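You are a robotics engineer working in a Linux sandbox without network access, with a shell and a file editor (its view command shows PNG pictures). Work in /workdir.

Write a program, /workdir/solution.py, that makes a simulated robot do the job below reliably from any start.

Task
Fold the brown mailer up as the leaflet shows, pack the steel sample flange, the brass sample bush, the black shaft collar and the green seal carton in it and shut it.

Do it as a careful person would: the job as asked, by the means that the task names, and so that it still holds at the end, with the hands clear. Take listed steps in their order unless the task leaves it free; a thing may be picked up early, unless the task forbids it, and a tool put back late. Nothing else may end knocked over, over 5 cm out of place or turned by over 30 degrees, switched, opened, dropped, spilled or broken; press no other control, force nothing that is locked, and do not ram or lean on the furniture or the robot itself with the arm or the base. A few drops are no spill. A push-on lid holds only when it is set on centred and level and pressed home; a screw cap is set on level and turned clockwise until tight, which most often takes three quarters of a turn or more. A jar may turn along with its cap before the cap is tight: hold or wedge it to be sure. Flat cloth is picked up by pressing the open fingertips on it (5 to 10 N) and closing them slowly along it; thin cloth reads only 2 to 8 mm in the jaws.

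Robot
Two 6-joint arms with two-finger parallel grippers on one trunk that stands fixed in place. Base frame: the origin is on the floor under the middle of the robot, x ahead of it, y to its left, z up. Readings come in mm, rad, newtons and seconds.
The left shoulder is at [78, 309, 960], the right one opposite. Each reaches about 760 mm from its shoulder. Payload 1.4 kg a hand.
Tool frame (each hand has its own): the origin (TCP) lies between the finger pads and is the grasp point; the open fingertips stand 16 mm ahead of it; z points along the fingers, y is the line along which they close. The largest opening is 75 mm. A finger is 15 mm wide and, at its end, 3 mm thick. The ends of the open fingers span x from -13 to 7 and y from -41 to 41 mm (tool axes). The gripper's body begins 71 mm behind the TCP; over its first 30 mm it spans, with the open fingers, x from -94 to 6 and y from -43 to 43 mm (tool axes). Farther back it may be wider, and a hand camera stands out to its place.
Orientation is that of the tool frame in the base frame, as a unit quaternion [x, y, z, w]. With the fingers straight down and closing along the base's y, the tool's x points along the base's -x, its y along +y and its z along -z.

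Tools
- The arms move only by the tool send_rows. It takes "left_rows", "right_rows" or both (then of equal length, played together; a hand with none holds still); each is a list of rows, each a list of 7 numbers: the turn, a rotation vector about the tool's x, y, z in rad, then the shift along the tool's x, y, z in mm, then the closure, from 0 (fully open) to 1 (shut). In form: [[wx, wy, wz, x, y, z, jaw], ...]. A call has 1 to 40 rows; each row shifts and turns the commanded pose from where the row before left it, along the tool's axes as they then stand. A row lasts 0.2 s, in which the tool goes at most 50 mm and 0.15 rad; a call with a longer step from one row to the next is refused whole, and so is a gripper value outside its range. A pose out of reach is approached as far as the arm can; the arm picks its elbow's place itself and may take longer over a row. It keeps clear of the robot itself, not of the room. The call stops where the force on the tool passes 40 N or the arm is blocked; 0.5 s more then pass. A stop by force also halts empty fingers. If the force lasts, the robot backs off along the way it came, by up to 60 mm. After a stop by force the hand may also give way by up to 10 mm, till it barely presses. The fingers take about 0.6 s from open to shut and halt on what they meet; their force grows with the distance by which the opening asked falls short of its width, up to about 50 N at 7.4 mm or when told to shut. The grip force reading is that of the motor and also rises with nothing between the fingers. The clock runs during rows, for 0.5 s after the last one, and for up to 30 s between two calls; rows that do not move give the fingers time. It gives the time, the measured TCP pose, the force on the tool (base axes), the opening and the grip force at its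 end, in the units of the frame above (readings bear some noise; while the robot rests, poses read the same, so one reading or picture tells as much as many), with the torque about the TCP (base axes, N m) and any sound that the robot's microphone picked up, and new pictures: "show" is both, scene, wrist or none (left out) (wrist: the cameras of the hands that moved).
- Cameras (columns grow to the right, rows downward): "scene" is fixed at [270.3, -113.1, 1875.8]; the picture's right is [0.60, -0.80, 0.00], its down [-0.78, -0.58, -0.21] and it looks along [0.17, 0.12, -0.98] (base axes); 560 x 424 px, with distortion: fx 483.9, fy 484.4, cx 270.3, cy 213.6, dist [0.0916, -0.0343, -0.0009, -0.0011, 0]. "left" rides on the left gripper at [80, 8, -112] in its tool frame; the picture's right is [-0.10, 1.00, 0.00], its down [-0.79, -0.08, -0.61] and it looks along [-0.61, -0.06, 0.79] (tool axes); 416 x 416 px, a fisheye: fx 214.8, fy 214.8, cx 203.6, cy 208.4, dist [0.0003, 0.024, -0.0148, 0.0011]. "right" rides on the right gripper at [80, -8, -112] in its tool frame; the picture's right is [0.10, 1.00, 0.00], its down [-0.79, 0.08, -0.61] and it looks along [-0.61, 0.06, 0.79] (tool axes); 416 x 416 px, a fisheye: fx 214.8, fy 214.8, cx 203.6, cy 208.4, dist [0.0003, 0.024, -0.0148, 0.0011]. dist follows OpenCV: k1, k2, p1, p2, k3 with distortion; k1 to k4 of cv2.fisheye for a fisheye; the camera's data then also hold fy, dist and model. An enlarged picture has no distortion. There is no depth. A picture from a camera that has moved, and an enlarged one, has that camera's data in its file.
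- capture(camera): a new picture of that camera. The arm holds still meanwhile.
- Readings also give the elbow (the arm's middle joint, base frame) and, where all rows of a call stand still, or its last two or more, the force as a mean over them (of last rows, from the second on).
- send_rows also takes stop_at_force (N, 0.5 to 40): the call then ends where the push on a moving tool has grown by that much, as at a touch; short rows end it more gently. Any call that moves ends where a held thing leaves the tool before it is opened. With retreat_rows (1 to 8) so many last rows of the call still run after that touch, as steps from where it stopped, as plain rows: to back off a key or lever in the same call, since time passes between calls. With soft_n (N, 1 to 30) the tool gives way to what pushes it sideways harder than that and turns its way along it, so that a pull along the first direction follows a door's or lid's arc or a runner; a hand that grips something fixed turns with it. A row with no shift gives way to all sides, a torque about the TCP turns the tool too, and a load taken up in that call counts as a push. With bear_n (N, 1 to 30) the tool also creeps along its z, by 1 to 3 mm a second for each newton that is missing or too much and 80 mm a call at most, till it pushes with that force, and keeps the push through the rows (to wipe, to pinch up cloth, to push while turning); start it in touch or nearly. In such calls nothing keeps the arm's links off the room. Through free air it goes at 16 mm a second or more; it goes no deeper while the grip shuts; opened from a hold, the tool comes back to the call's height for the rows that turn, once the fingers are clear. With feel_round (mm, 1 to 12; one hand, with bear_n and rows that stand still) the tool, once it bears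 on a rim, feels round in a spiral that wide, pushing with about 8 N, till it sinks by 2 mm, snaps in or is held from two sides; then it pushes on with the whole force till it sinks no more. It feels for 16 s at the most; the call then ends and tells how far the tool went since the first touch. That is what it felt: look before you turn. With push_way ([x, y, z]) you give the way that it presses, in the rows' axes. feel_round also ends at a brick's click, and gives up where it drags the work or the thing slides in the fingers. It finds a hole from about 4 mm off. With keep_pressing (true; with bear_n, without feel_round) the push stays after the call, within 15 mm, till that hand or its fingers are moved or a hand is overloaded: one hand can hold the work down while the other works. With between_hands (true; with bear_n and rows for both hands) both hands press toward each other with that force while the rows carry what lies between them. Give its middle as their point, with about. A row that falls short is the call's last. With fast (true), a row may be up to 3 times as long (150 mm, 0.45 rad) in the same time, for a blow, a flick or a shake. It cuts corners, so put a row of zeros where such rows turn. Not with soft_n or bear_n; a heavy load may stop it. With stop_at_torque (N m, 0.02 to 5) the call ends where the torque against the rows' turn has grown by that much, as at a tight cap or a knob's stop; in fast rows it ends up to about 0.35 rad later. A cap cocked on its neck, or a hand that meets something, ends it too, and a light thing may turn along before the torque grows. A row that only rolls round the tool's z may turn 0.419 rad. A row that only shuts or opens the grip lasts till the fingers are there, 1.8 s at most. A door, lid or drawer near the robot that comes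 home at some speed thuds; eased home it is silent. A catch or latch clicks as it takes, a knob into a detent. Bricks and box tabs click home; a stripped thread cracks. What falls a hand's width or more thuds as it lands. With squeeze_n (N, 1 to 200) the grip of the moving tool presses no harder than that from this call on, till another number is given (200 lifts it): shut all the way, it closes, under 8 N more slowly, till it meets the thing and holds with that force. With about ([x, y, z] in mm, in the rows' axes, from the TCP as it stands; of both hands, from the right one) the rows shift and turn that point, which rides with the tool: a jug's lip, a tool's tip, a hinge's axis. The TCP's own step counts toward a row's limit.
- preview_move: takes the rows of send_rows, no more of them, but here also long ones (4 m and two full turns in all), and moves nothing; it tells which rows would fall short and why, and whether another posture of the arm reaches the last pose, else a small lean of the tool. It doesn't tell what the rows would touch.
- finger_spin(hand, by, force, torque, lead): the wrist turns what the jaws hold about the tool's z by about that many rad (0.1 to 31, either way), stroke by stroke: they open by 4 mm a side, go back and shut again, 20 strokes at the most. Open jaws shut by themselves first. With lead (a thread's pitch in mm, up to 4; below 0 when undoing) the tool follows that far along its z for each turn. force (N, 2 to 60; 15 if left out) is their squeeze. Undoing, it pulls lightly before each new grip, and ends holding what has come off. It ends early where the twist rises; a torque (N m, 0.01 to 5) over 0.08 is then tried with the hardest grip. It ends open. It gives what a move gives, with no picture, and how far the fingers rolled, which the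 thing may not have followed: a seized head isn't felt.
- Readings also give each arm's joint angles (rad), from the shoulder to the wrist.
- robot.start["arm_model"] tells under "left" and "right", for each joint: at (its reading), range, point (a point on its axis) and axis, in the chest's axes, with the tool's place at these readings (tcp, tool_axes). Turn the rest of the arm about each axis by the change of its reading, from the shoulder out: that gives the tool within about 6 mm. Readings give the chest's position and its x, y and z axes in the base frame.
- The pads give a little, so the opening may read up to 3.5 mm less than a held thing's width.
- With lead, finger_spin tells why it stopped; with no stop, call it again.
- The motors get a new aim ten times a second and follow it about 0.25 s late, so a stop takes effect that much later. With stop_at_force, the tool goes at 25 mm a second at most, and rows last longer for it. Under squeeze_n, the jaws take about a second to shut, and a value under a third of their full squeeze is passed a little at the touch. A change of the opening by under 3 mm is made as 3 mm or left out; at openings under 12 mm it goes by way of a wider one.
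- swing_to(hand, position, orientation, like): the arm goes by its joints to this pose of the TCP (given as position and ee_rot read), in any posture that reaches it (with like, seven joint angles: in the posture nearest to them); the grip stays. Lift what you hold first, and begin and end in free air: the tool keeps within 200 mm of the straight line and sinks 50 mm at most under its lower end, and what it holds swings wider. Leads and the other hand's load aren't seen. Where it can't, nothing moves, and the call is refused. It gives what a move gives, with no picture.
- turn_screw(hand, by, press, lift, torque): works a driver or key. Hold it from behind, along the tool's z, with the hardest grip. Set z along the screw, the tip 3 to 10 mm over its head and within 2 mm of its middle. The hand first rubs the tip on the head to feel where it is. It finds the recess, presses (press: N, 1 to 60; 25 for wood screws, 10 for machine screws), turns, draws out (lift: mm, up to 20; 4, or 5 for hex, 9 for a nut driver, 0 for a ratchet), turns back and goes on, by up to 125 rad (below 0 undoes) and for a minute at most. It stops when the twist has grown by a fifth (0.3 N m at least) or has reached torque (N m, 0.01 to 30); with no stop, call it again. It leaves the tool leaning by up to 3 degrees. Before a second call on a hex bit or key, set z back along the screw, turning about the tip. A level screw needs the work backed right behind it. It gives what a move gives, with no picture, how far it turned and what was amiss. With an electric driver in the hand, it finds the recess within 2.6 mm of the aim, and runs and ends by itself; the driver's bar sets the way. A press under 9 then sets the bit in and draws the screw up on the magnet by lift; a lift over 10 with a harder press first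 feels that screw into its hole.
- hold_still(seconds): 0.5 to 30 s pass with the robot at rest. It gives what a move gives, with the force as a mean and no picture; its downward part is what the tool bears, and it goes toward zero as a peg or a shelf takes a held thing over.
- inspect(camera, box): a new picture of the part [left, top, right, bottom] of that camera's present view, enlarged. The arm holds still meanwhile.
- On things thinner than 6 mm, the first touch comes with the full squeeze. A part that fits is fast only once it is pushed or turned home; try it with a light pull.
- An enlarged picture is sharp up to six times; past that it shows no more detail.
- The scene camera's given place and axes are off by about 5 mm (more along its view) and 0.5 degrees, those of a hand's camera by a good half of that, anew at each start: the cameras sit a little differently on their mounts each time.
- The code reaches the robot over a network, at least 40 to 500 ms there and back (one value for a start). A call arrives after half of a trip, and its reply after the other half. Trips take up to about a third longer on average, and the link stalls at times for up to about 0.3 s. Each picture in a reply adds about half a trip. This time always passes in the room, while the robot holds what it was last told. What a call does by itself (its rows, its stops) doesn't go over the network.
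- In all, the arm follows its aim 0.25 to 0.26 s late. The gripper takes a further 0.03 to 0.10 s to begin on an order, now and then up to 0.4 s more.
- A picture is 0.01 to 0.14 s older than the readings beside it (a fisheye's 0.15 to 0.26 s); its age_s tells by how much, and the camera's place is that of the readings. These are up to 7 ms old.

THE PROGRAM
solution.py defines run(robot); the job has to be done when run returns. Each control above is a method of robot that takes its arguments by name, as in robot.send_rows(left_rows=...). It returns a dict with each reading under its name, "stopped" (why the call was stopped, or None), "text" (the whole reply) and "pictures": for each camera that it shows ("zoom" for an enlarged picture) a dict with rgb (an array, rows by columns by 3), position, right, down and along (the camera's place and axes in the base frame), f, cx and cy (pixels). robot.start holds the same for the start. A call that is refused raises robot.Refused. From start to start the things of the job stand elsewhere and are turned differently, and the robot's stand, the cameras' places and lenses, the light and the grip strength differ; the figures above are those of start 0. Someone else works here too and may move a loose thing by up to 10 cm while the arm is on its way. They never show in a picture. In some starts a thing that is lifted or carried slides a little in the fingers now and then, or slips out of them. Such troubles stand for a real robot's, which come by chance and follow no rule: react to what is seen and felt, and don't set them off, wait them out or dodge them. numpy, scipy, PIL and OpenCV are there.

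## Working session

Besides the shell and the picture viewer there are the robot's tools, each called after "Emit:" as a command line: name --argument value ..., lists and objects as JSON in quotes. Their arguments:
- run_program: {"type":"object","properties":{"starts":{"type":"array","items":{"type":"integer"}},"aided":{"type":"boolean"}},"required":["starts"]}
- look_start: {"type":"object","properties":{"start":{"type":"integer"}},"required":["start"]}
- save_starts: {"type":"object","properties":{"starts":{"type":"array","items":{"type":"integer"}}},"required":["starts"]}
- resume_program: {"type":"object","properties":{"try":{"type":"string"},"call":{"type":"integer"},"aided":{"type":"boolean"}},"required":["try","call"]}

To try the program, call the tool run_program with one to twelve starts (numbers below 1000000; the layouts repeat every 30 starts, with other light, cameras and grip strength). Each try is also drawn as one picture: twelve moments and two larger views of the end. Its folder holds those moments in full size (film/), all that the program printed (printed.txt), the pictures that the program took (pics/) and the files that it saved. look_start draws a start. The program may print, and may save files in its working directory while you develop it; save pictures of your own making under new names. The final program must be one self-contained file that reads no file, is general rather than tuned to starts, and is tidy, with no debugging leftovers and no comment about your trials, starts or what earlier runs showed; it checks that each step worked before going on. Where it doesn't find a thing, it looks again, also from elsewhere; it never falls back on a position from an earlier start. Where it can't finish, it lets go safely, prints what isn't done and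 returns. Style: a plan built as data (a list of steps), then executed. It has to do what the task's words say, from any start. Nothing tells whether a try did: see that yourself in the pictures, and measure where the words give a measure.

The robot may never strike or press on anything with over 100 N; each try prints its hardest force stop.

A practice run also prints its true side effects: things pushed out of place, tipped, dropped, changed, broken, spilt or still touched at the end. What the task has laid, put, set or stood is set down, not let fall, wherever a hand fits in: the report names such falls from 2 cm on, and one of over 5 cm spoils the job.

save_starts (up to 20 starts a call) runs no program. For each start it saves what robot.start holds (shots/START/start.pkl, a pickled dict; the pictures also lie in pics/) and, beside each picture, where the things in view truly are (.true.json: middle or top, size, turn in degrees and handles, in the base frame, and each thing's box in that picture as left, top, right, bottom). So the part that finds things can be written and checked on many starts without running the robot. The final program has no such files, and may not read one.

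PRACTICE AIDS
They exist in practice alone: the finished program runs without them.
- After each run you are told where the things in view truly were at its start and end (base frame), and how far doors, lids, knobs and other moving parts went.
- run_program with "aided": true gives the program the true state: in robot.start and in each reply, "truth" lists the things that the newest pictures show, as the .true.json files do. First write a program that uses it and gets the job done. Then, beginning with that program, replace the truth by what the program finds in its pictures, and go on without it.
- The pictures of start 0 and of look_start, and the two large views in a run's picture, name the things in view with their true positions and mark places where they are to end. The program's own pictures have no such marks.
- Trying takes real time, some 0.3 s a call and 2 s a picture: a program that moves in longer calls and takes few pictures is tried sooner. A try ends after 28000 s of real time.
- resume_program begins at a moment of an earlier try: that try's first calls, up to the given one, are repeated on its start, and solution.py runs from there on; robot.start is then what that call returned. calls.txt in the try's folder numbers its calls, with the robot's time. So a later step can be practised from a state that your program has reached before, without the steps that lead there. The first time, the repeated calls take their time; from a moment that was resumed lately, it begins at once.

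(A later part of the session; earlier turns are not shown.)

```bash
cd /workdir; cat src/a_geometry.py src/c_motion.py
```

```text
"""Folds the brown mailer as its leaflet shows, packs the four samples in it and shuts it.

Lengths are in mm, forces in N and angles in degrees, except for joint angles (rad).
The mailer's own axes are u (along its length), v (toward the lid) and z (up from the table).
"""
import re
from collections import namedtuple

import cv2
import numpy as np
from scipy.ndimage import map_coordinates
from scipy.spatial.transform import Rotation

# ---------------------------------------------------------------- geometry

X, Y, Z = np.eye(3)
TABLE = 720.0


class Trouble(Exception):
    """A step did not work out."""


def vec(*v):
    return np.array(v[0] if len(v) == 1 else v, float)


def norm(v):
    return float(np.linalg.norm(v))


def unit(v):
    return vec(v) / norm(v)


def sind(a):
    return np.sin(np.radians(a))


def cosd(a):
    return np.cos(np.radians(a))


def wrap(a):
    return (a + 180) % 360 - 180


def turn_by(w):
    """The matrix of a rotation vector (rad)."""
    x, y, z = w
    a = (x * x + y * y + z * z) ** .5 + 1e-12
    k = np.array([[0, -z, y], [z, 0, -x], [-y, x, 0]]) / a
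    return np.eye(3) + np.sin(a) * k + (1 - np.cos(a)) * k @ k


def turn_of(R):
    """The rotation vector (rad) of a matrix."""
    return Rotation.from_matrix(R).as_rotvec()


def rot(axis, degrees):
    return turn_by(unit(axis) * np.radians(degrees))


def axes(z, x):
    """Axes with the given z, and x as near to the given one as can be."""
    z = unit(z)
    x = unit(vec(x) - z * (vec(x) @ z))
    return np.column_stack([x, np.cross(z, x), z])


class Frame:
    """A place on the table, and a turn about the vertical."""

    def __init__(self, centre, yaw, z=TABLE):
        self.o, self.yaw, self.R = vec(centre[0], centre[1], z), yaw, rot(Z, yaw)

    def point(self, *p):
        return self.o + vec(*p) @ self.R.T

    def way(self, *v):
        return vec(*v) @ self.R.T

    def local(self, p):
        return (vec(p) - self.o) @ self.R

    def hand(self, to_u, to_v, camera):
        """Tool axes: fingers down, but pointing so many degrees to +u and +v; the camera at that bearing."""
        z = unit((np.tan(np.radians(to_u)), np.tan(np.radians(to_v)), -1))
        lean = turn_by(np.cross(-Z, z) * np.arccos(-z[2]) / (np.hypot(*z[:2]) + 1e-12))
        return self.R @ lean @ axes(-Z, (cosd(camera), sind(camera), 0))


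WORLD = Frame((0, 0), 0, 0)

# ---------------------------------------------------------------- the mailer

Panel = namedtuple('Panel', 'parent crease axis outline')


def side_panels(s, side):
    def mirrored(*points):
        return vec([(s * u, v) for u, v in points])
    ear = mirrored((90, 54.7), (133, 54.7), (137, 58.5), (137, 91.3), (112.5, 105.5), (90, 106.8))
    axis = (0, -s, 0)
    return {
        side + ' front ear': Panel('front', (s * 90, 0), axis, ear * (1, -1)),
        side + ' back ear': Panel('back', (s * 90, 0), axis, ear),
        side + ' outer': Panel('base', (s * 93.2, 0), axis,
                               mirrored((93.2, -52.7), (151.2, -52.7), (151.2, 52.7), (93.2, 52.7))),
        side + ' top': Panel(side + ' outer', (s * 151.2, 0), axis,
                             mirrored((151.2, -48.5), (158.1, -48.5), (158.1, 48.5), (151.2, 48.5))),
        side + ' inner': Panel(side + ' top', (s * 158.1, 0), axis,
                               mirrored((158.1, -48.5), (213, -45.6), (213, 45.6), (158.1, 48.5))),
        side + ' wing': Panel('lid', (s * 82.2, 0), axis,
                              mirrored((82.2, 111.5), (98, 114.5), (112, 123), (123, 136), (130.5, 153),
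                                       (130.5, 184.5), (82.2, 201.5)))}


SIDE = {1: 'right', -1: 'left'}
PANELS = {
    'base': Panel(None, None, None, vec((-93.2, -51.5), (93.2, -51.5), (93.2, 51.5), (-93.2, 51.5))),
    'front': Panel('base', (0, -51.5), (-1, 0, 0), vec((-90, -51.5), (-90, -109), (90, -109), (90, -51.5))),
    'back': Panel('base', (0, 51.5), (1, 0, 0), vec((-90, 51.5), (90, 51.5), (90, 109.5), (-90, 109.5))),
    'lid': Panel('back', (0, 109.5), (1, 0, 0), vec((-82.2, 109.5), (82.2, 109.5), (82.2, 209), (-82.2, 209))),
    'flap': Panel('lid', (0, 209), (1, 0, 0), vec((-77.3, 209), (77.3, 209), (77.3, 243), (72, 255), (60, 260.5),
                                                  (-60, 260.5), (-72, 255), (-77.3, 243))),
    **side_panels(1, 'right'), **side_panels(-1, 'left')}


def folded(folds):
    """Each panel's turn and shift from the flat blank, with the creases at these angles."""
    placed = {'base': (np.eye(3), np.zeros(3))}
    for name, panel in PANELS.items():
        if panel.parent:
            R, t = placed[panel.parent]
            r, c = rot(panel.axis, folds.get(name, 0)), vec(*panel.crease, 1.5)
            placed[name] = R @ r, t + R @ (c - r @ c)
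    return placed


def on_panel(name, point, folds):
    """Where a point of the flat blank gets to, and the panel's axes there."""
    R, t = folded(folds)[name]
    return R @ vec(point) + t, R


def crease_moment(length, angle):
    """N mm that it takes to bend a crease of that length so far."""
    return length * np.clip(angle / 13, 0, 1) * (1.1 + .003 * angle)


# ---------------------------------------------------------------- the arms

TCP, TIP = vec(0, 0, 0), vec(0, 0, 16)
STIFFNESS = vec(80, 80, 80, 10, 10, 10)                                   # N m / rad
FRICTION = vec((4, 13, 8, 12, 9, 8), (-4, -17, -11, -10, -8, -8)) / 1000  # rad, going up and going down
BACKLASH = np.radians((.15, .07, .05, .07, .06, .06))
# An arm's flaws: joint zeros (degrees), shift of its base, shift and turn of its camera on the mount.
FLAW_SPREAD = vec(1, .8, .8, 5, 2.5, 2.5, 25, 15, 10, 3, 3, 3, .3, .3, .3)


def jaw_for(opening):
    return 1 - opening / 75


def finger(R, toward, opening):
    """The inner corner, in tool axes, of the fingertip that lies toward that side."""
    return vec(0, np.sign(R[:, 1] @ toward) * opening / 2, 16)


class Aim:
    """A waypoint: the tool's point `at` goes to p, turned R, and pushes with `force`. None keeps what was."""

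    def __init__(self, p=None, R=None, opening=None, force=(0, 0, 0), at=TIP):
        self.p, self.R, self.opening, self.force, self.at = p, R, opening, vec(force), at


class Arm:
    """One arm: its kinematics, how it is truly built, and what it was last told."""

    def __init__(self, name, start):
        model, chest = start['arm_model'][name], vec(start['chest position'])
        self.name, self.joints = name, [i for i, axis in enumerate(model['axis']) if norm(axis) > .5]
        self.zero, self.range, self.points = [vec(model[k])[self.joints] for k in ('at', 'range', 'point')]
        self.points = self.points + chest
        self.axes = vec([unit(model['axis'][i]) for i in self.joints])
        self.tool = vec(model['tcp']) + chest, Rotation.from_matrix(vec(model['tool_axes']).T).as_matrix()
        self.flaws, self.way, self.aim, self.steady = np.zeros(15), np.zeros(6), Aim(), np.zeros(3)
        self.read(start)
        self.restart()

    def nominal(self, q):
        """TCP, tool axes, and the joints' points and axes, as the readings have them."""
        R, t, points, turns = np.eye(3), np.zeros(3), [], []
        for axis, point, angle in zip(self.axes, self.points, q - self.zero):
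            points.append(R @ point + t)
            turns.append(R @ axis)
            r = turn_by(axis * angle)
            R, t = R @ r, t + R @ (point - r @ point)
        return R @ self.tool[0] + t, R @ self.tool[1], vec(points), vec(turns)

    def true(self, q, at=TCP, flaws=None):
        """Where that point of the tool truly is, the tool's axes, and the Jacobian of both."""
        flaws = self.flaws if flaws is None else flaws
        p, R, points, turns = self.nominal(q + np.radians(flaws[:6]))
        p = p + R @ at
        return p + flaws[6:9], R, np.vstack([np.cross(turns, p - points).T, turns.T])

    def solve(self, p, R, at=TCP, seed=vec(.4, .6, 1.6, .7, 1.55, 0), flaws=None):
        """Joint angles for a pose, and the miss in mm and degrees. At a joint's limit the turn gives way."""
        q, low, high = seed.copy(), self.range[:, 0] + .05, self.range[:, 1] - .05
        for _ in range(40):
            here, turned, J = self.true(q, at, flaws)
            miss = np.r_[p - here, 40 * turn_of(R @ turned.T)]
            J[3:] *= 40
            d = np.linalg.solve(J.T @ J + 4 * np.eye(6), J.T @ miss)
            J[:, (q <= low) & (d < 0) | (q >= high) & (d > 0)] = 0
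            d = np.linalg.solve(J.T @ J + 4 * np.eye(6), J.T @ miss)
            q = np.clip(q + d * min(1, .3 / (np.abs(d).max() + 1e-9)), low, high)
            if np.abs(d).max() < 2e-5:
                break
        return q, norm(miss[:3]), np.degrees(norm(miss[3:]) / 40)

    def slack(self, q):
        """How far the joints stay from their limits."""
        return np.minimum(q - self.range[:, 0], self.range[:, 1] - q).min()

    def read(self, reply):
        self.reading = vec(reply[self.name + '_position']), Rotation.from_quat(reply[self.name + '_ee_rot']).as_matrix()
        self.q = vec(reply[self.name + '_joint angles'])[self.joints]
        self.force, self.opening = vec(reply[self.name + '_ft_force']), reply[self.name + '_opening']

    def restart(self):
        """Takes up the pose at which the arm stands; what it is told to hold is then known only roughly."""
        self.told, self.goal, self.doubt = self.reading, self.q - BACKLASH * self.way, 1.
        p, R, _ = self.true(self.goal, self.aim.at)
        self.aim = Aim(p, R, self.opening if self.aim.opening is None else self.aim.opening, at=self.aim.at)

    def settle(self):
        """In free air, what is left of the miss is an error in the pose thought to be commanded."""
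        p, R = self.nominal(self.goal + BACKLASH * self.way)[:2]
        self.told = (self.told[0] + self.doubt * (self.reading[0] - p),
                     turn_by(self.doubt * turn_of(self.reading[1] @ R.T)) @ self.told[1])
        self.doubt = max(.2, self.doubt / (1 + self.doubt))

    def place(self, at=None):
        """Where a point of the tool has got to."""
        return self.true(self.q - BACKLASH * self.way, self.aim.at if at is None else at)[0]

    def give(self, way):
        """mm per newton by which the aimed point yields along that direction."""
        lever = self.true(self.goal, self.aim.at)[2][:3].T @ way
        return (lever * lever / STIFFNESS).sum() / 1000

    def command(self, q, aim):
        """The pose to ask for so that the soft joints get to q, against their friction and the aim's force."""
        self.way, self.goal = np.where(np.abs(q - self.goal) > 3e-4, np.sign(q - self.goal), self.way), q
        torque = self.true(q, aim.at)[2][:3].T @ aim.force / 1000
        q = q + torque / STIFFNESS + np.abs(self.way) * np.where(self.way > 0, *FRICTION) + BACKLASH * self.way
        return (*self.nominal(np.clip(q, self.range[:, 0] + .02, self.range[:, 1] - .02))[:2], jaw_for(aim.opening))

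    def camera_pose(self, q, mount, flaws):
        p, R, _ = self.true(q, mount + flaws[9:12], flaws)
        return p, R @ turn_by(np.radians(flaws[12:]))

    def camera(self, picture):
        """The hand's picture, with the posture, mount and tool axes that it was taken with."""
        cam, (p, R) = with_colours(picture), self.reading
        return self.corrected({**cam, 'q': self.q - BACKLASH * self.way, 'mount': (cam['position'] - p) @ R, 'axes': R,
                               'load': norm(self.aim.force)})

    def corrected(self, cam):
        """The camera where it truly was."""
        place, turned = self.camera_pose(cam['q'], cam['mount'], self.flaws)
        return moved_camera(cam, place - cam['position'], turned @ cam['axes'].T)

    def camera_slope(self, q, mount):
        """How the camera's place and turn change with each flaw."""
        p, R = self.camera_pose(q, mount, self.flaws)
        poses = [self.camera_pose(q, mount, self.flaws + .05 * e) for e in np.eye(15)]
        return vec([np.r_[a - p, np.degrees(turn_of(b @ R.T))] for a, b in poses]).T / .05

    def learn(self, sights):
        """Fits the flaws to sights (posture, mount, place, axes, covariance). Gives each sight's misfit."""
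        for attempt in range(6):
            info, pull, misfits = np.diag(FLAW_SPREAD ** -2), -self.flaws / FLAW_SPREAD ** 2, []
            for q, mount, p, R, cover in sights:
                place, turned = self.camera_pose(q, mount, self.flaws)
                miss, slope = np.r_[p - place, np.degrees(turn_of(R @ turned.T))], self.camera_slope(q, mount)
                weight = np.linalg.inv(cover + np.diag([.5] * 3 + [.03] * 3))
                misfits.append(miss @ weight @ miss / 6)
                weight /= 1 + misfits[-1] / 2 * (attempt > 1)
                info, pull = info + slope.T @ weight @ slope, pull + slope.T @ weight @ miss
            self.flaws = self.flaws + np.linalg.solve(info, pull)
        return vec(misfits)


class Hands:
    """Both arms, moved by waypoints in true coordinates. Side +1 is the right arm, -1 the left."""

    def __init__(self, robot):
        self.robot, self.heard = robot, ''
        self.arm = {s: Arm(name, robot.start) for s, name in SIDE.items()}

    def go(self, paths, step=30, hold=0, **options):
        """Takes each hand of {side: aims} through its aims along straight lines, both in step."""
        paths = {s: aims if isinstance(aims, list) else [aims] for s, aims in paths.items()}
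        poses = {s: [] for s in paths}
        for i in range(max(map(len, paths.values()))):
            legs, count = {}, 1
            for s, aims in paths.items():
                new, old = aims[min(i, len(aims) - 1)], self.arm[s].aim
                begin = old.p + old.R @ (new.at - old.at)
                new = Aim(begin if new.p is None else new.p, old.R if new.R is None else new.R,
                          old.opening if new.opening is None else new.opening, new.force, new.at)
                legs[s] = begin, old, new, turn_of(new.R @ old.R.T)
                count = max(count, norm(new.p - begin) / step, norm(legs[s][3]) / .11, norm(new.force - old.force) / 4)
            count = int(np.ceil(count))
            for s, (begin, old, new, turn) in legs.items():
                arm = self.arm[s]
                for t in np.arange(1, count + 1) / count:
                    aim = Aim(begin + t * (new.p - begin), turn_by(turn * t) @ old.R,
                              old.opening + t * (new.opening - old.opening), old.force + t * (new.force - old.force), new.at)
                    poses[s].append(arm.command(arm.solve(aim.p, aim.R, aim.at, arm.goal)[0], aim))
                arm.aim = new
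        self.send(poses, hold, **options)

    def swing(self, aims, hold=1, **options):
        """Takes each hand of {side: aim} through free air by its joints."""
        ends = {s: self.arm[s].solve(aim.p, aim.R, aim.at)[0] for s, aim in aims.items()}
        count = 1 + int(max(np.abs((q - self.arm[s].goal) * (1.2, 1.2, 1.2, 1, 1, 1)).max() for s, q in ends.items()) / .1)
        poses = {}
        for s, aim in aims.items():
            arm = self.arm[s]
            arm.aim = Aim(aim.p, aim.R, arm.aim.opening if aim.opening is None else aim.opening, at=aim.at)
            poses[s] = [arm.command(q, arm.aim) for q in np.linspace(arm.goal, ends[s], count + 1)[1:]]
        self.send(poses, hold, **options)
        for s in aims:
            self.arm[s].settle()

    def rows(self, poses):
        """Rows through the poses, and for each row the pose that it heads for."""
        rows, heads, here = {s: [] for s in poses}, [], {s: self.arm[s].told for s in poses}
        for i, goals in enumerate(zip(*poses.values())):
            goals = dict(zip(poses, goals))
            turns = {s: turn_of(here[s][1].T @ goals[s][1]) for s in poses}
            count = 1 + int(max(max(norm(goals[s][0] - here[s][0]) / 49, norm(turns[s]) / .148) for s in poses))
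            heads += [i] * count
            for s, (p, R, jaw) in goals.items():
                for k in range(count):
                    shift = (p - here[s][0]) / count @ here[s][1] @ turn_by(turns[s] * k / count)
                    rows[s].append(np.r_[turns[s] / count, shift, np.clip(jaw, 0, 1)].round(6).tolist())
                here[s] = p, R
        return rows, heads

    def send(self, poses, hold, carrying=False, **options):
        """Plays the poses. Card that slides in the fingers stops a call; unless carrying, the move then goes on."""
        poses = {s: path + path[-1:] * hold for s, path in poses.items()}
        for _ in range(5):
            held = {s: (*arm.told, jaw_for(arm.aim.opening)) for s, arm in self.arm.items()}
            rows, heads = self.rows(poses)
            for first in range(0, len(heads), 40):
                reply = self.robot.send_rows(**{SIDE[s] + '_rows': r[first:first + 40] for s, r in rows.items()}, **options)
                self.take(reply)
                if reply['stopped']:
                    break
            else:
                for s, path in poses.items():
                    self.arm[s].told = path[-1][:2]
                return
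            if carrying or 'left the tool' not in reply['stopped']:
                break
            row = re.search(r'row (\d+)', reply['text'])
            done = heads[min(len(heads) - 1, first + int(row.group(1)) - 1)] if row else 0
            left = heads[-1] + 1 - done
            poses = {s: poses[s][done:] if s in poses else [held[s]] * left for s in self.arm}
            for arm in self.arm.values():
                arm.told, arm.doubt = arm.reading, 1.
        for arm in self.arm.values():
            arm.restart()
        raise Trouble('a move was stopped: ' + reply['stopped'])

    def take(self, reply):
        self.heard += ''.join(re.findall(r'heard:.*', reply['text']))
        for arm in self.arm.values():
            arm.read(reply)

    def wait(self, seconds):
        self.take(self.robot.hold_still(seconds=seconds))

    def picture(self, s):
        return self.arm[s].camera(self.robot.capture(camera=SIDE[s])['pictures'][SIDE[s]])
```

```bash
cd /workdir; cat src/d_job.py src/h_plan.py
```

```text
# ---------------------------------------------------------------- what all steps share

FLAT_PLACE, WORK_PLACE = Frame((405, -45), 0), Frame((395, 0), -90)
# A waypoint of a push on card, and what the other hand does meanwhile.
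Push = namedtuple('Push', 'aim way newtons other', defaults=[None])


def view(s, x=WORK_PLACE.o[0] - 20, y=0):
    """The open hand above its own side, its camera looking in at the mailer."""
    return Aim(vec(x, y - s * 110, TABLE + 180), WORLD.hand(0, s * 25, -s * 90), 75)


def aside(s):
    """The open hand well out of the way, its camera looking over its side of the table."""
    return Aim(vec(400, -s * 380, TABLE + 210), WORLD.hand(25, 0, 180), 75)


class Job:
    """The hands, and what is known of the mailer and the samples."""

    def __init__(self, robot):
        self.robot, self.hands = robot, Hands(robot)
        self.arm, self.go, self.swing = self.hands.arm, self.hands.go, self.hands.swing
        self.box, self.folds, self.samples, self.packed = None, {}, {}, set()
        self.holds, self.grip = {1: None, -1: None}, None

    def look(self, doubtful={}, slip=10):
        """Measures the mailer's place and creases. Doubtful creases are given with the angles they should have."""
        cams, folds = [self.hands.picture(s) for s in SIDE], {**self.folds, **doubtful}
        fit = fit_mailer(cams, self.box, folds, doubtful, slip)
        elsewhere = better_place(cams, fit.box, folds)
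        if elsewhere:
            other = fit_mailer(cams, elsewhere, folds, doubtful, 10)
            fit = max(fit, other, key=lambda f: f.edges)
        if fit.edges < 50:
            raise Trouble('the mailer is not seen where it should be')
        self.box, self.folds = fit.box, fit.folds
        return fit.cams

    def need(self, name, least):
        if self.folds.get(name, 0) < least:
            raise Trouble('the %s panel stands at %.0f degrees only' % (name, self.folds.get(name, 0)))

    def brace(self, s, push):
        """The aim with which a holding hand bears a level push on the mailer."""
        return Aim(force=self.arm[s].steady - push * (1, 1, 0), at=self.arm[s].aim.at)

    def sweep(self, s, path, chunk, step=12, brace=0., settle=1):
        """Pushes card along a path, pushing more or less by the lag that is read after each chunk of it."""
        arm, extra = self.arm[s], 0
        chunks = [path[i:i + chunk] for i in range(0, len(path), chunk)]
        for i, part in enumerate(chunks + [path[-1:]] * settle):
            paths = {s: []}
            for aim, way, newtons, other in (Push(*push) for push in part):
                force = way * max(newtons + extra, 0)
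                paths[s].append(Aim(aim.p + .3 * force, aim.R, aim.opening, aim.force + force, aim.at))
                if other or brace:
                    paths.setdefault(-s, []).append(other or self.brace(-s, brace * (aim.force + force)))
            self.go(paths, step)
            lag = (arm.aim.p - arm.place()) @ way
            extra += np.clip(.7 * lag / arm.give(way), -3, 3)
            if i >= len(chunks) - 1 and lag < 2.5:
                break

    def let_go(self, s):
        """Eases off, opens a little and draws the hand back along its fingers."""
        arm = self.arm[s]
        at, opening = arm.aim.at, min(75, arm.opening + 22)
        self.go({s: [Aim(arm.place(), at=at), Aim(opening=opening, at=at)]}, hold=2, squeeze_n=200)
        self.go({s: Aim(arm.aim.p - arm.aim.R[:, 2] * 75 + Z * 10, at=at)})
        self.holds[s] = None

    def stand_back(self, *sides):
        """Lifts the hands and takes them to where their cameras see the mailer."""
        self.go({s: Aim(vec(*self.arm[s].aim.p[:2], max(self.arm[s].aim.p[2], TABLE + 130)), at=self.arm[s].aim.at)
                 for s in sides}, 45)
        self.swing({s: view(s) for s in sides})

    def free_hands(self):
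        for s in SIDE:
            if self.arm[s].place(TIP)[2] < TABLE + 150:
                self.let_go(s)
        self.stand_back(1, -1)


# ---------------------------------------------------------------- getting ready

def search_blank(job, cams):
    fit = fit_outline(cams, find_blank(cams), {}, (20, 5), {}, (2, .3), (9, 5, 3))
    if fit.edges < 100:
        raise Trouble('the blank is not found')
    job.box = fit.box


def see_blank(job):
    """Finds the blank with the scene camera or, failing that, with the right hand's."""
    try:
        search_blank(job, [with_colours(job.robot.capture(camera='scene')['pictures']['scene'])])
    except Trouble:
        job.swing({1: view(1)})
        search_blank(job, [job.hands.picture(1)])
        job.swing({1: aside(1)})


def find_mailer(job):
    job.go({s: Aim(arm.aim.p + Z * max(0, TABLE + 200 - arm.aim.p[2])) for s, arm in job.arm.items()})
    job.swing({s: aside(s) for s in SIDE})
    see_blank(job)


def hand_points(arm, q):
    """The outermost points of a hand and its wrist."""
    p, R, joints, _ = arm.nominal(q)
    return np.vstack([p + vec((90, 0, -112), (-94, 0, -60), (0, 45, 16), (0, -45, 16), (-44, 0, -166)) @ R.T, joints[3]])


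def in_free_air(arm, postures):
    points = np.vstack([hand_points(arm, q) for q in postures])
    return points[:, 2].min() > TABLE + 65 and 215 < points[:, 0].min() and points[:, 0].max() < 600


def telling_postures(job, s, count):
    """Postures over the work place that see the blank and together tell most about the arm's flaws."""
    arm, rng, mount, options = job.arm[s], np.random.default_rng(count), vec(80, 0, -112), []
    for _ in range(4000):
        R = WORLD.hand(rng.uniform(-35, 50), s * rng.uniform(-30, 50), 180 + s * rng.uniform(-50, 120))
        p = vec(rng.uniform(320, 500), s * rng.uniform(-220, 40), TABLE + rng.uniform(90, 170))
        sight = job.box.point(0, 45, 0) - p - R @ mount
        if len(options) < 50 and norm(sight) < 380 and unit(sight) @ R @ (-.3, 0, .95) > .93:
            q, miss, lean = arm.solve(p, R)
            if miss + lean < .5 and arm.slack(q) > .15 and in_free_air(arm, [q]):
                options.append((q, arm.camera_slope(q, mount) * vec(1, 1, 1, 4, 4, 4)[:, None]))
    info, chosen = np.diag(FLAW_SPREAD ** -2), []
    while options and len(chosen) < count:
        q, slope = options.pop(int(np.argmax([np.linalg.slogdet(info + j.T @ j)[1] for _, j in options])))
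        info = info + slope.T @ slope
        chosen.append(q)
    return sorted(chosen, key=lambda q: abs(q[5] - min(c[5] for c in chosen)))


def sight_of_blank(job, cam, rough):
    fit = fit_outline([aimed_at_blank(cam, job.box) if rough else cam], job.box, {}, (.01, .01), {}, (10, 3),
                      (20, 14, 9, 5, 3, 3) if rough else (9, 5, 3, 3))
    return cam['q'], cam['mount'], fit.cams[0]['position'], fit.cams[0]['axes'], fit.cover[-6:, -6:]


def calibrate(job, s):
    """Learns how far the hand and its camera truly lie from the readings, by looking at the blank from all round."""
    arm, taken, sights = job.arm[s], [], []
    for q in telling_postures(job, s, 8):
        if not in_free_air(arm, np.linspace(arm.goal, q, 8)):
            job.swing({s: view(s)}, hold=0)
        job.swing({s: Aim(*arm.true(q, TIP)[:2], 75)}, hold=2)
        taken.append(job.hands.picture(s))
    job.swing({s: aside(s)})
    before = job.box
    see_blank(job)
    if norm(job.box.o - before.o) > 6 or abs(wrap(job.box.yaw - before.yaw)) > 2:
        raise Trouble('the blank has been moved')
    job.box, arm.flaws = before, np.zeros(15)
    for rough in (True, False):
        sights = [sight_of_blank(job, arm.corrected(cam), rough) for cam in taken]
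        misfits = arm.learn(sights)
    arm.aim = Aim(*arm.true(arm.goal, TIP)[:2], 75)
    if (misfits < 3).sum() < 6:
        raise Trouble('the pictures of the blank do not agree')


def drag(job, middle, turn):
    """Presses on the blank with both hands, takes its middle to that place and turns it."""
    start, press = job.box.point(0, 45, 3), 10
    near = -X * np.clip(start[0] - 470, 0, 45)
    above, stroke = {}, {}
    for s in SIDE:
        way = [start + (middle - start) * t + rot(Z, turn * (t - .5)) @ (near - Y * s * 95) for t in np.linspace(0, 1, 7)]
        turns = [WORLD.hand(np.interp(p[0], (360, 420, 500), (6, 12, 25)), s * 20, 180) for p in way]
        above[s] = Aim(way[0] + Z * 70, turns[0], 0)
        stroke[s] = [Aim(way[0] + Z * 8), Aim(way[0]), Aim(force=-Z * press)]
        stroke[s] += [Aim(b, R, force=(b - a) / max(norm(b - a), 3) * press * .65 - Z * press)
                      for a, b, R in zip(way, way[1:], turns[1:])]
        stroke[s].append(Aim(force=-Z * press))
    job.swing(above, hold=0)
    job.go({s: aims[0] for s, aims in stroke.items()})
    job.go({s: aims[1:] for s, aims in stroke.items()}, 10, hold=1)
    job.go({s: [Aim(arm.place(), force=-Z * 2), Aim(arm.place() + Z * 60)] for s, arm in job.arm.items()})


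def place_blank(job):
    """Drags the blank in front of the robot, the lid to the left: the long walls are then folded across the robot."""
    goal = FLAT_PLACE.point(0, 45, 3)
    for _ in range(9):
        job.swing({s: view(s) for s in SIDE})
        search_blank(job, [job.hands.picture(s) for s in SIDE])
        off, turn = norm(job.box.point(0, 45, 3) - goal), wrap(FLAT_PLACE.yaw - job.box.yaw)
        if off < 14 and abs(turn) < 5:
            return job.look()
        drag(job, goal, 0 if off > 45 else np.clip(1.15 * turn, -55, 55))
    raise Trouble('the blank does not follow the hands')



# ---------------------------------------------------------------- the plan

# After a failure the creases named are measured anew, and the plan is taken up so many steps back.
Step = namedtuple('Step', 'what do details creases back', defaults=[(), (), 0])
ATTEMPTS = 4


def of_side(s, *parts):
    return [SIDE[s] + ' ' + part for part in parts]


PLAN = [
    Step('find the mailer', find_mailer),
    Step('calibrate the right hand', calibrate, [1], back=1),
    Step('calibrate the left hand', calibrate, [-1], back=2),
    Step('clear the right of the table', clear_side, [1]),
    Step('clear the left of the table', clear_side, [-1]),
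    Step('bring the blank to the work place', place_blank),
    Step('fold the front wall up', fold_front, [], ['front']),
    Step('fold the back wall up', fold_back, [], ['front', 'back', 'lid'], back=1),
    Step('turn the mailer', turn_mailer, [], ['front', 'back']),
    Step('fold the right ears in', fold_ears, [1], ['back'] + of_side(1, 'back ear', 'front ear')),
    Step('fold the left ears in', fold_ears, [-1], ['back'] + of_side(-1, 'back ear', 'front ear')),
    Step('raise the left side', raise_side, [-1], ['back', 'left outer']),
    Step('raise the right side', raise_side, [1], ['back', 'right outer']),
    Step('roll and lock the right side', roll_side, [1], ['back'] + of_side(1, 'outer', 'top', 'inner')),
    Step('roll and lock the left side', roll_side, [-1], of_side(-1, 'outer', 'top', 'inner')),
    *[Step('pack the ' + name, pack, [name]) for name in SAMPLES],
    Step('fold the left wing in', fold_wing, [-1], ['lid', 'left wing']),
    Step('fold the right wing in', fold_wing, [1], ['lid', 'right wing']),
    Step('fold the flap', fold_flap, [], ['lid', 'flap']),
    Step('shut the lid', shut_lid, [], ['lid', 'flap']),
]


def recover(job, step):
    """Puts down what is carried, lets go of the mailer and sees how it stands."""
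    for s, name in job.holds.items():
        if name in SAMPLES and is_held(job, name):
            put_aside(job, name)
    job.free_hands()
    if step.creases:
        job.look({name: job.folds.get(name, 0) for name in step.creases})


def attempt(job, what, do, *details):
    try:
        do(job, *details)
        return True
    except (Trouble, job.robot.Refused) as trouble:
        print('Could not %s: %s.' % (what, trouble))
        return False


def carry_out(job, i=0):
    failures = [0] * len(PLAN)
    while i < len(PLAN):
        step = PLAN[i]
        if attempt(job, step.what, step.do, *step.details):
            i += 1
            continue
        failures[i] += 1
        if not any(attempt(job, 'stand clear', recover, step) for _ in range(2)) or failures[i] == ATTEMPTS:
            return print('Not done: %s.' % '; '.join(step.what for step in PLAN[i:]))
        i -= step.back
    print('The mailer is folded, packed and shut.')


def run(robot):
    carry_out(Job(robot))
```

```bash
cd /workdir; cat src/e_fold.py
```

```text
# ---------------------------------------------------------------- front and back wall

def hook_edge(job, s, edge, inward, R, push):
    """Sets a fingertip on the table behind an edge of the blank and leans it on that edge."""
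    at, p = finger(R, -inward, 75), edge - inward * 7
    job.swing({s: Aim(p + Z * 70, R, 75, at=at)})
    job.go({s: Aim(p + Z * 14, at=at)})
    job.go({s: [Aim(p, at=at), Aim(force=-Z * 2, at=at)]}, 8)
    p = job.arm[s].place() + inward * 10
    aims = [Aim(p, force=inward * f - Z * (3 - i / 2), at=at) for i, f in enumerate(np.linspace(3, push, 4)[1:])]
    job.go({s: aims, -s: job.brace(-s, inward * push / 2)}, 3, hold=1)
    return at, job.arm[s].place() - edge


def wall_push(job, name, u, height, angle):
    """A point on the outside of the front or back wall at that angle, and the way to push there."""
    side = 1 if name == 'back' else -1
    p, R = on_panel(name, (u, side * (51.5 + height), -2.5), {name: angle})
    return job.box.point(p), job.box.way(R[:, 2])


def bend_wall(job, s, name, u, rest, leans):
    """Pushes a wall from the angle at which it rests far past upright, so that it springs back to upright."""
    path = []
    for a in np.linspace(rest, 142, 12):
        p, way = wall_push(job, name, u, 43, a)
        R = job.box.hand(11, s * np.interp(a, (95, 155), leans), 180)
        path.append((Aim(p, R), way, crease_moment(180, a) / 45 * np.clip((a - rest + 8) / (13 + .7 * rest), 0, 1)))
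    job.sweep(s, path, 4, brace=.5)


def ease_wall(job, s, name):
    """Follows a bent wall as it springs back, and leaves it."""
    u, v, z = job.box.local(job.arm[s].place())
    height, aims = np.hypot(-s * v - 51.5, z), []
    for a in (130, 110, 90, 65):
        p, way = wall_push(job, name, u, height, a)
        aims.append(Aim(p, force=way * max(a - 80, 0) / 14))
    job.go({s: aims + [Aim(job.box.point(u, -s * 185, 85))]}, 15)


def fold_front(job):
    """The left hand holds the blank; the right lifts the front wall, bends it over and stays on it."""
    box, u = job.box, 25
    spot = box.point(u, 32, 3)
    job.swing({-1: Aim(spot + Z * 80, box.hand(10, -38, 180), 0)})
    job.go({-1: Aim(spot + Z * 11)})
    job.arm[-1].steady = -Z * 18
    job.go({-1: [Aim(spot), job.brace(-1, Z)]}, 8)
    if job.folds.get('front', 0) < 15:
        at, off = hook_edge(job, 1, box.point(u, -109, 0), box.way(Y), box.hand(5, 10, 180), 11)
        path = []
        for a in np.arange(8, 65, 8):
            p, R = on_panel('front', vec(u, -109, 0) + off @ box.R, {'front': a})
            path.append((Aim(box.point(p), force=box.way(R[:, 1]) * 11, at=at), box.way(R[:, 2]),
                         crease_moment(180, a) / 43))
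        job.sweep(1, path, 8, 8, brace=.5, settle=0)
        p = job.arm[1].place()
        job.go({1: [Aim(p, at=at), Aim(p + box.way(0, -45, 10), at=at)], -1: job.brace(-1, Z)})
    job.swing({1: Aim(box.point(u, -150, 60), box.hand(11, 55, 180), 0)})
    job.go({1: Aim(box.point(u, -128, 12))})
    job.go({1: [Aim(box.point(u, -118, 4)), Aim(box.point(u, -103, 4))]}, 8)
    bend_wall(job, 1, 'front', u, 18, (55, 45))
    p = job.arm[-1].place()
    job.arm[1].steady = job.box.way(0, 4.5, -15)
    job.go({1: Aim(job.arm[1].place(), force=job.arm[1].steady), -1: [Aim(p), Aim(p + Z * 50)]})
    job.go({-1: Aim(job.box.point(10, 200, 90))})
    job.look({'front': 142, 'right front ear': -15, 'left front ear': -15})
    job.need('front', 125)


def lift_lid(job, u):
    """Hooks the flap's edge and lifts it, which leaves the lid standing a little off the table."""
    box = job.box
    at, off = hook_edge(job, -1, box.point(u, 260.5, 0), -box.way(Y), box.hand(5, -10, 180), 6.5)
    path = []
    for a in np.linspace(0, 26, 9)[1:]:
        k = min(1, a / 15)
        p = on_panel('flap', (u, 260.5, 0), {'back': a, 'lid': 14 * k, 'flap': 6 * k})[0]
        way = unit(vec(u, 51.5, 1.5) - p)
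        path.append((Aim(box.point(p) + off, force=box.way(way) * 6.5, at=at), box.way(np.cross(way, X)), 1.2 * k))
    job.sweep(-1, path, 4, brace=.5, settle=0)
    p = job.arm[-1].place()
    job.go({-1: [Aim(p, at=at), Aim(p + box.way(0, 70, 10), at=at)]}, 20)
    job.go({-1: Aim(box.point(u, 300, 70), box.hand(11, -55, 180), 0)})
    job.look({'back': 3, 'lid': 12, 'flap': 0})


def fold_back(job):
    """The left hand gets under the lid by its flap, raises the back wall with it and bends that over too."""
    u, tries = 10, 0
    while on_panel('flap', (0, 260, 0), job.folds)[0][2] < 18:
        if tries == 3:
            raise Trouble('the lid does not come off the table')
        lift_lid(job, u)
        tries += 1
    box = job.box
    job.go({-1: Aim(box.point(u, 300, 70), box.hand(11, -55, 180), 0)})

    def round_crease(a, radius):
        return box.point(u, 51.5 + radius * cosd(a), 1.5 + radius * sind(a))
    job.go({-1: [Aim(box.point(u, 285, 12)), Aim(round_crease(3, 174))]}, 20)
    job.sweep(-1, [(Aim(round_crease(a, 176)), box.way(0, -sind(a), cosd(a)), crease_moment(180, .72 * a) / 176)
                   for a in np.arange(14, 113, 14)], 4, 25, brace=.5, settle=0)
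    job.go({-1: [Aim(round_crease(a, 180)) for a in (95, 75, 55, 35)]
            + [Aim(round_crease(22, 190)), Aim(box.point(u, 130, 26))]}, 25)
    bend_wall(job, -1, 'back', u, 40, (55, 40))
    job.go({-1: Aim(wall_push(job, 'back', u, 43, 149)[0], force=box.way(0, -6, -16))}, hold=2)
    job.hands.wait(15)
    ease_wall(job, -1, 'back')
    ease_wall(job, 1, 'front')
    job.swing({s: view(s, y=-s * 40) for s in SIDE})
    job.folds.update({name: -8 for name in PANELS if 'ear' in name})
    job.look({'front': 85, 'back': 80, 'lid': 0}, 25)
    job.need('front', 80)
    job.need('back', 65)


# ---------------------------------------------------------------- holding the mailer

def astride(box, name, point, folds, lean, back=0., **aim):
    """A hand with a finger on either face of an upright panel, leaning outward, drawn back by so much."""
    s, up = np.sign(point)
    p, R = on_panel(name, (*point, 1.5), folds)
    R = box.R @ R @ axes((-s * sind(lean), -up * cosd(lean), 0), (s, 0, 0))
    return Aim(box.point(p) - R[:, 2] * back, R, at=TCP, **aim)


def front_grip(box, s, lean, back=0., **aim):
    return astride(box, 'front', (s * 53, -85.5), {'front': 88}, lean, back, **aim)


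def pinch(job, s, what, thickness=(.8, 6)):
    job.go({s: Aim(opening=0, at=job.arm[s].aim.at)}, hold=2, squeeze_n=200)
    if not thickness[0] < job.arm[s].opening < thickness[1]:
        raise Trouble('the %s is not in the fingers' % what)
    job.holds[s] = what


def hold_front(job, s, lean=28):
    """Holds the mailer down by its front wall with this hand."""
    if job.holds[s] != 'front wall' or job.arm[s].opening < .8:
        job.free_hands()
        job.look({'front': job.folds['front']})
        job.swing({s: front_grip(Frame(job.box.o, job.box.yaw, TABLE + 35), s, lean, 50, opening=30)})
        job.go({s: front_grip(job.box, s, lean, 50)})
        job.go({s: front_grip(job.box, s, lean)}, 15)
        pinch(job, s, 'front wall')
    job.go({s: front_grip(job.box, s, lean, force=-Z * 14)})
    job.look({'front': 88})


def turn_mailer(job):
    """Takes the mailer by its front wall and turns that toward the robot."""
    if job.holds[-1] != 'front wall':
        job.swing({1: aside(1)})
        job.go({-1: [Aim(job.box.point(-145, 170, 150), job.box.hand(10, -20, 110), 30), Aim(job.box.point(-145, 0, 150)),
                     Aim(job.box.point(-110, -55, 130), job.box.hand(15, -10, 130))]})
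        job.go({-1: [front_grip(Frame(job.box.o, job.box.yaw, TABLE + 30), -1, 28, 50), front_grip(job.box, -1, 28, 50)]})
        job.go({-1: front_grip(job.box, -1, 28)}, 15)
        pinch(job, -1, 'front wall')
    for _ in range(3):
        box = job.box
        shift, turn = WORK_PLACE.o - box.o, wrap(WORK_PLACE.yaw - box.yaw)
        if norm(shift) < 10 and abs(turn) < 4:
            return
        way = [Frame(box.o + shift * t, box.yaw + turn * t, TABLE + 2 * (t < 1)) for t in np.linspace(0, 1, 10)[1:]]
        job.go({-1: [front_grip(place, -1, 28) for place in way]}, hold=2)
        job.swing({1: view(1)})
        job.box = WORK_PLACE
        job.look(slip=20)
    raise Trouble('the mailer does not follow the hand')


# ---------------------------------------------------------------- ears and side walls

def fold_ear(job, s, wall):
    """Pushes an ear round with the shut fingers, far past square."""
    box, name, side = job.box, '%s %s ear' % (SIDE[s], wall), 1 if wall == 'back' else -1

    def hand(a):
        if wall == 'front':
            return box.hand(-s * 50, 0, 90 - s * 90)
        inward, backward, camera = [np.interp(a, (-8, 40, 60, 80, 100, 125, 155), x) for x in (
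            (54, 57, 56, 53, 47, 38, 20), (0, 0, 22, 38, 47, 53, 51), (-8, -8, 10, 30, 30, 15, 10))]
        return box.hand(-s * inward, backward, 270 - s * camera)

    def spot(a, off=0.):
        point = s * 118, side * (51.5 + np.interp(a, (90, 148), (22, 16))), -3.5 - off
        sway = 10 * cosd(a) * np.clip(a / 13, 0, 1)
        p, R = on_panel(name, point, {**job.folds, name: a, 'back': job.folds['back'] + sway})
        return box.point(p), box.way(R[:, 2])
    begin = job.folds.get(name, 0) - 4
    p = spot(begin, 12)[0]
    job.swing({s: Aim(p + box.way(s * 55, 4 * side, 50), hand(begin), 0)})
    job.go({s: [Aim(p + box.way(s * 30, 4 * side, 5)), Aim(p)]}, 20)
    path = [(Aim(spot(a)[0], hand(a)), spot(a)[1], .8 * crease_moment(52, a) / 28) for a in np.linspace(begin + 6, 156, 12)]
    job.sweep(s, path, 3)
    job.go({s: [Aim(spot(a)[0], hand(a + 15), force=spot(a)[1] * (a - 80) / 45) for a in (130, 110)]
            + [Aim(spot(88, 6)[0], hand(100)), Aim(spot(88, 30)[0] + box.way(0, -side * 12, 22))]}, 15)
    job.folds[name] = 82


def fold_ears(job, s):
    hold_front(job, -s)
    names = ['%s %s ear' % (SIDE[s], wall) for wall in ('back', 'front')]
    for wall, name in zip(('back', 'front'), names):
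        if job.folds.get(name, 0) < 50:
            fold_ear(job, s, wall)
    job.stand_back(s)
    job.look({name: job.folds[name] for name in ['back'] + names})
    for name in names:
        job.need(name, 45)


def roll_point(job, s, outer, top, inner, along, v=0., off=-3.5):
    """A point outside the inner wall with the side folded so; the way to push there, and the way along the wall."""
    side = SIDE[s]
    folds = {side + ' outer': outer, side + ' top': top, side + ' inner': inner}
    p, R = on_panel(side + ' inner', (s * (158.1 + along), v, off), folds)
    return job.box.point(p), job.box.way(R[:, 2]), job.box.way(s * R[:, 0])


def raise_side(job, s):
    """The holding hand tips the mailer; the other gets under this side and pushes it up."""
    hold_front(job, -s, 14)
    box, side, held, v = job.box, SIDE[s], job.arm[-s].aim, -15
    tip, pivot = box.R @ rot(Y, -s * 9) @ box.R.T, box.point(-s * 93, 0, 0)
    job.swing({s: Aim(box.point(s * 250, v, 60), box.hand(-s * 54, 0, 270), 0)})
    job.go({-s: Aim(pivot + tip @ (held.p - pivot), tip @ held.R, at=TCP), s: Aim(box.point(s * 240, v, 16))})
    job.go({s: [Aim(box.point(s * 225, v, 9)), Aim(box.point(s * 194, v, 9))]}, 15)
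    job.go({-s: [Aim(held.p, held.R, at=TCP), held]})
    path = []
    for outer in np.linspace(12, 90, 8):
        p, way, _ = roll_point(job, s, outer, min(outer / 2, 12), 5, 35, v)
        path.append((Aim(p), way, crease_moment(105, outer) / 100))
    job.sweep(s, path, 4, 18)
    job.go({s: [Aim(roll_point(job, s, outer, 8, 2, 35, v)[0]) for outer in (70, 50, 30)]
            + [Aim(box.point(s * 235, v, 70))]}, 20)
    job.stand_back(s)
    job.folds.update({side + ' top': 4, side + ' inner': 0, side + ' front ear': 84, side + ' back ear': 80})
    job.look({side + ' outer': 45, 'back': job.folds['back']})
    job.need(side + ' outer', 32)


def wing_grip(box, s, back, lid, off=0., **aim):
    R = box.hand(-s * 50, -min(15, 90 - back - lid), 90 - s * 90)
    p, inward = on_panel('lid', (s * 70, 166, 1.5), {'back': back, 'lid': lid})[0], box.way(-s * 42, 0, 0)
    return Aim(box.point(p) - R[:, 2] * off, R, at=inward @ R, **aim)


def hold_wing(job, s):
    """Takes the lid by a wing, and by that holds the back wall upright and the mailer down."""
    if job.holds[s] != 'wing':
        job.free_hands()
        job.look({'back': job.folds['back']})
        box, back, lid = job.box, job.folds['back'], job.folds['lid']
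        job.swing({s: wing_grip(box, s, back, lid, 70, opening=50)})
        job.go({s: wing_grip(box, s, back, lid)}, 20)
        pinch(job, s, 'wing')
        job.go({s: [wing_grip(box, s, a, b, force=box.way(0, -f, -n))
                    for a, b, f, n in ((back, lid, 0, 8), ((back + 91) / 2, -3, 1, 10), (91, -7, 2, 13))]}, 10, hold=2)
    job.look({'back': 89, 'lid': 0})
    job.need('back', 82)


def roll_hand(job, s, lean):
    return job.box.hand(-s * lean, 27, 270)


def lock_tab(job, s):
    """Draws the inner wall down, by rocking the fingers and by sliding them, till its tab clicks into the slot."""
    arm = job.arm[s]
    job.go({s: Aim(arm.place(), opening=0)}, hold=2, squeeze_n=200)
    job.go({s: Aim(arm.aim.p, roll_hand(job, s, -8), force=-Z * 10)}, hold=2)
    for squeeze, push in ((8, 19), (11, 27), (14, 34)):
        if 'click' not in job.hands.heard:
            job.go({s: Aim(arm.place(), roll_hand(job, s, -2))}, hold=3, squeeze_n=squeeze)
            job.go({s: Aim(force=-Z * push)}, hold=3)
    job.go({s: Aim(arm.place(), roll_hand(job, s, 0), force=-Z * 12)}, hold=2, squeeze_n=200)
    return 'click' in job.hands.heard


def roll_side(job, s):
    """Rolls the inner wall over the ears with one finger, pinches it to the outer wall and locks it."""
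    side, arm, v = SIDE[s], job.arm[s], -16
    if job.folds[side + ' outer'] > 84:
        return
    if job.holds[-s] != 'side wall':
        hold_wing(job, -s)
    box, inward, job.hands.heard = job.box, job.box.way(-s, 0, 0), ''

    def lean_on(which, p, lean, opening, force=(0, 0, 0)):
        R = roll_hand(job, s, lean)
        return Aim(p, R, opening, force, finger(R, which * inward, opening))
    job.swing({s: lean_on(1, box.point(s * 225, v, 125), 40, 75)})
    job.go({s: [lean_on(1, box.point(s * 205, v, 70), 40, 75), lean_on(1, box.point(s * 175, v, 62), 40, 75)]})
    path = []
    for outer, top, inner, opening, lean in ((48, 4, 0, 75, 40), (64, 6, 2, 75, 28), (80, 9, 4, 75, 20), (90, 20, 6, 75, 20),
                                             (90, 35, 9, 75, 24), (90, 48, 12, 75, 28), (90, 60, 24, 75, 32),
                                             (90, 68, 36, 70, 35), (90, 72, 43, 66, 36), (90, 75, 48, 62, 36)):
        p, way, along = roll_point(job, s, outer, top, inner, 32, v, -2)
        push = crease_moment(97, top) / 48
        path.append((lean_on(1, p, lean, opening, along * push * .6 * (inner > 20)), way, push))
    job.sweep(s, path, 2, settle=0)
    job.go({s: lean_on(1, arm.aim.p, 36, 45, arm.aim.force)})
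    p = arm.place(finger(arm.aim.R, -inward, 45))
    job.go({s: [lean_on(-1, p, 29, 38, -Z * 2), lean_on(-1, p, 20, 32, -Z * 2)]})
    p = box.point(s * 89.8, v + 3, 20)
    for _ in range(3):
        job.go({s: Aim(p + inward * 9, roll_hand(job, s, -2), 28)}, 6)
        job.go({s: [Aim(p + inward * 6, roll_hand(job, s, 0), 22), Aim(p + inward * 3, roll_hand(job, s, 5), 16),
                    Aim(p, roll_hand(job, s, 9), 8)]}, 3, hold=2, squeeze_n=200)
        if arm.opening < 12:
            break
    job.go({s: Aim(p, roll_hand(job, s, 2))})
    if not lock_tab(job, s):
        raise Trouble('the tab has not clicked')
    job.holds[s] = 'side wall'
    job.folds.update({side + ' outer': 90, side + ' top': 82, side + ' inner': 98, side + ' front ear': 90,
                      side + ' back ear': 90, 'front': 88, 'back': 89})
    job.let_go(-s)
    job.stand_back(-s)
    job.look()
```

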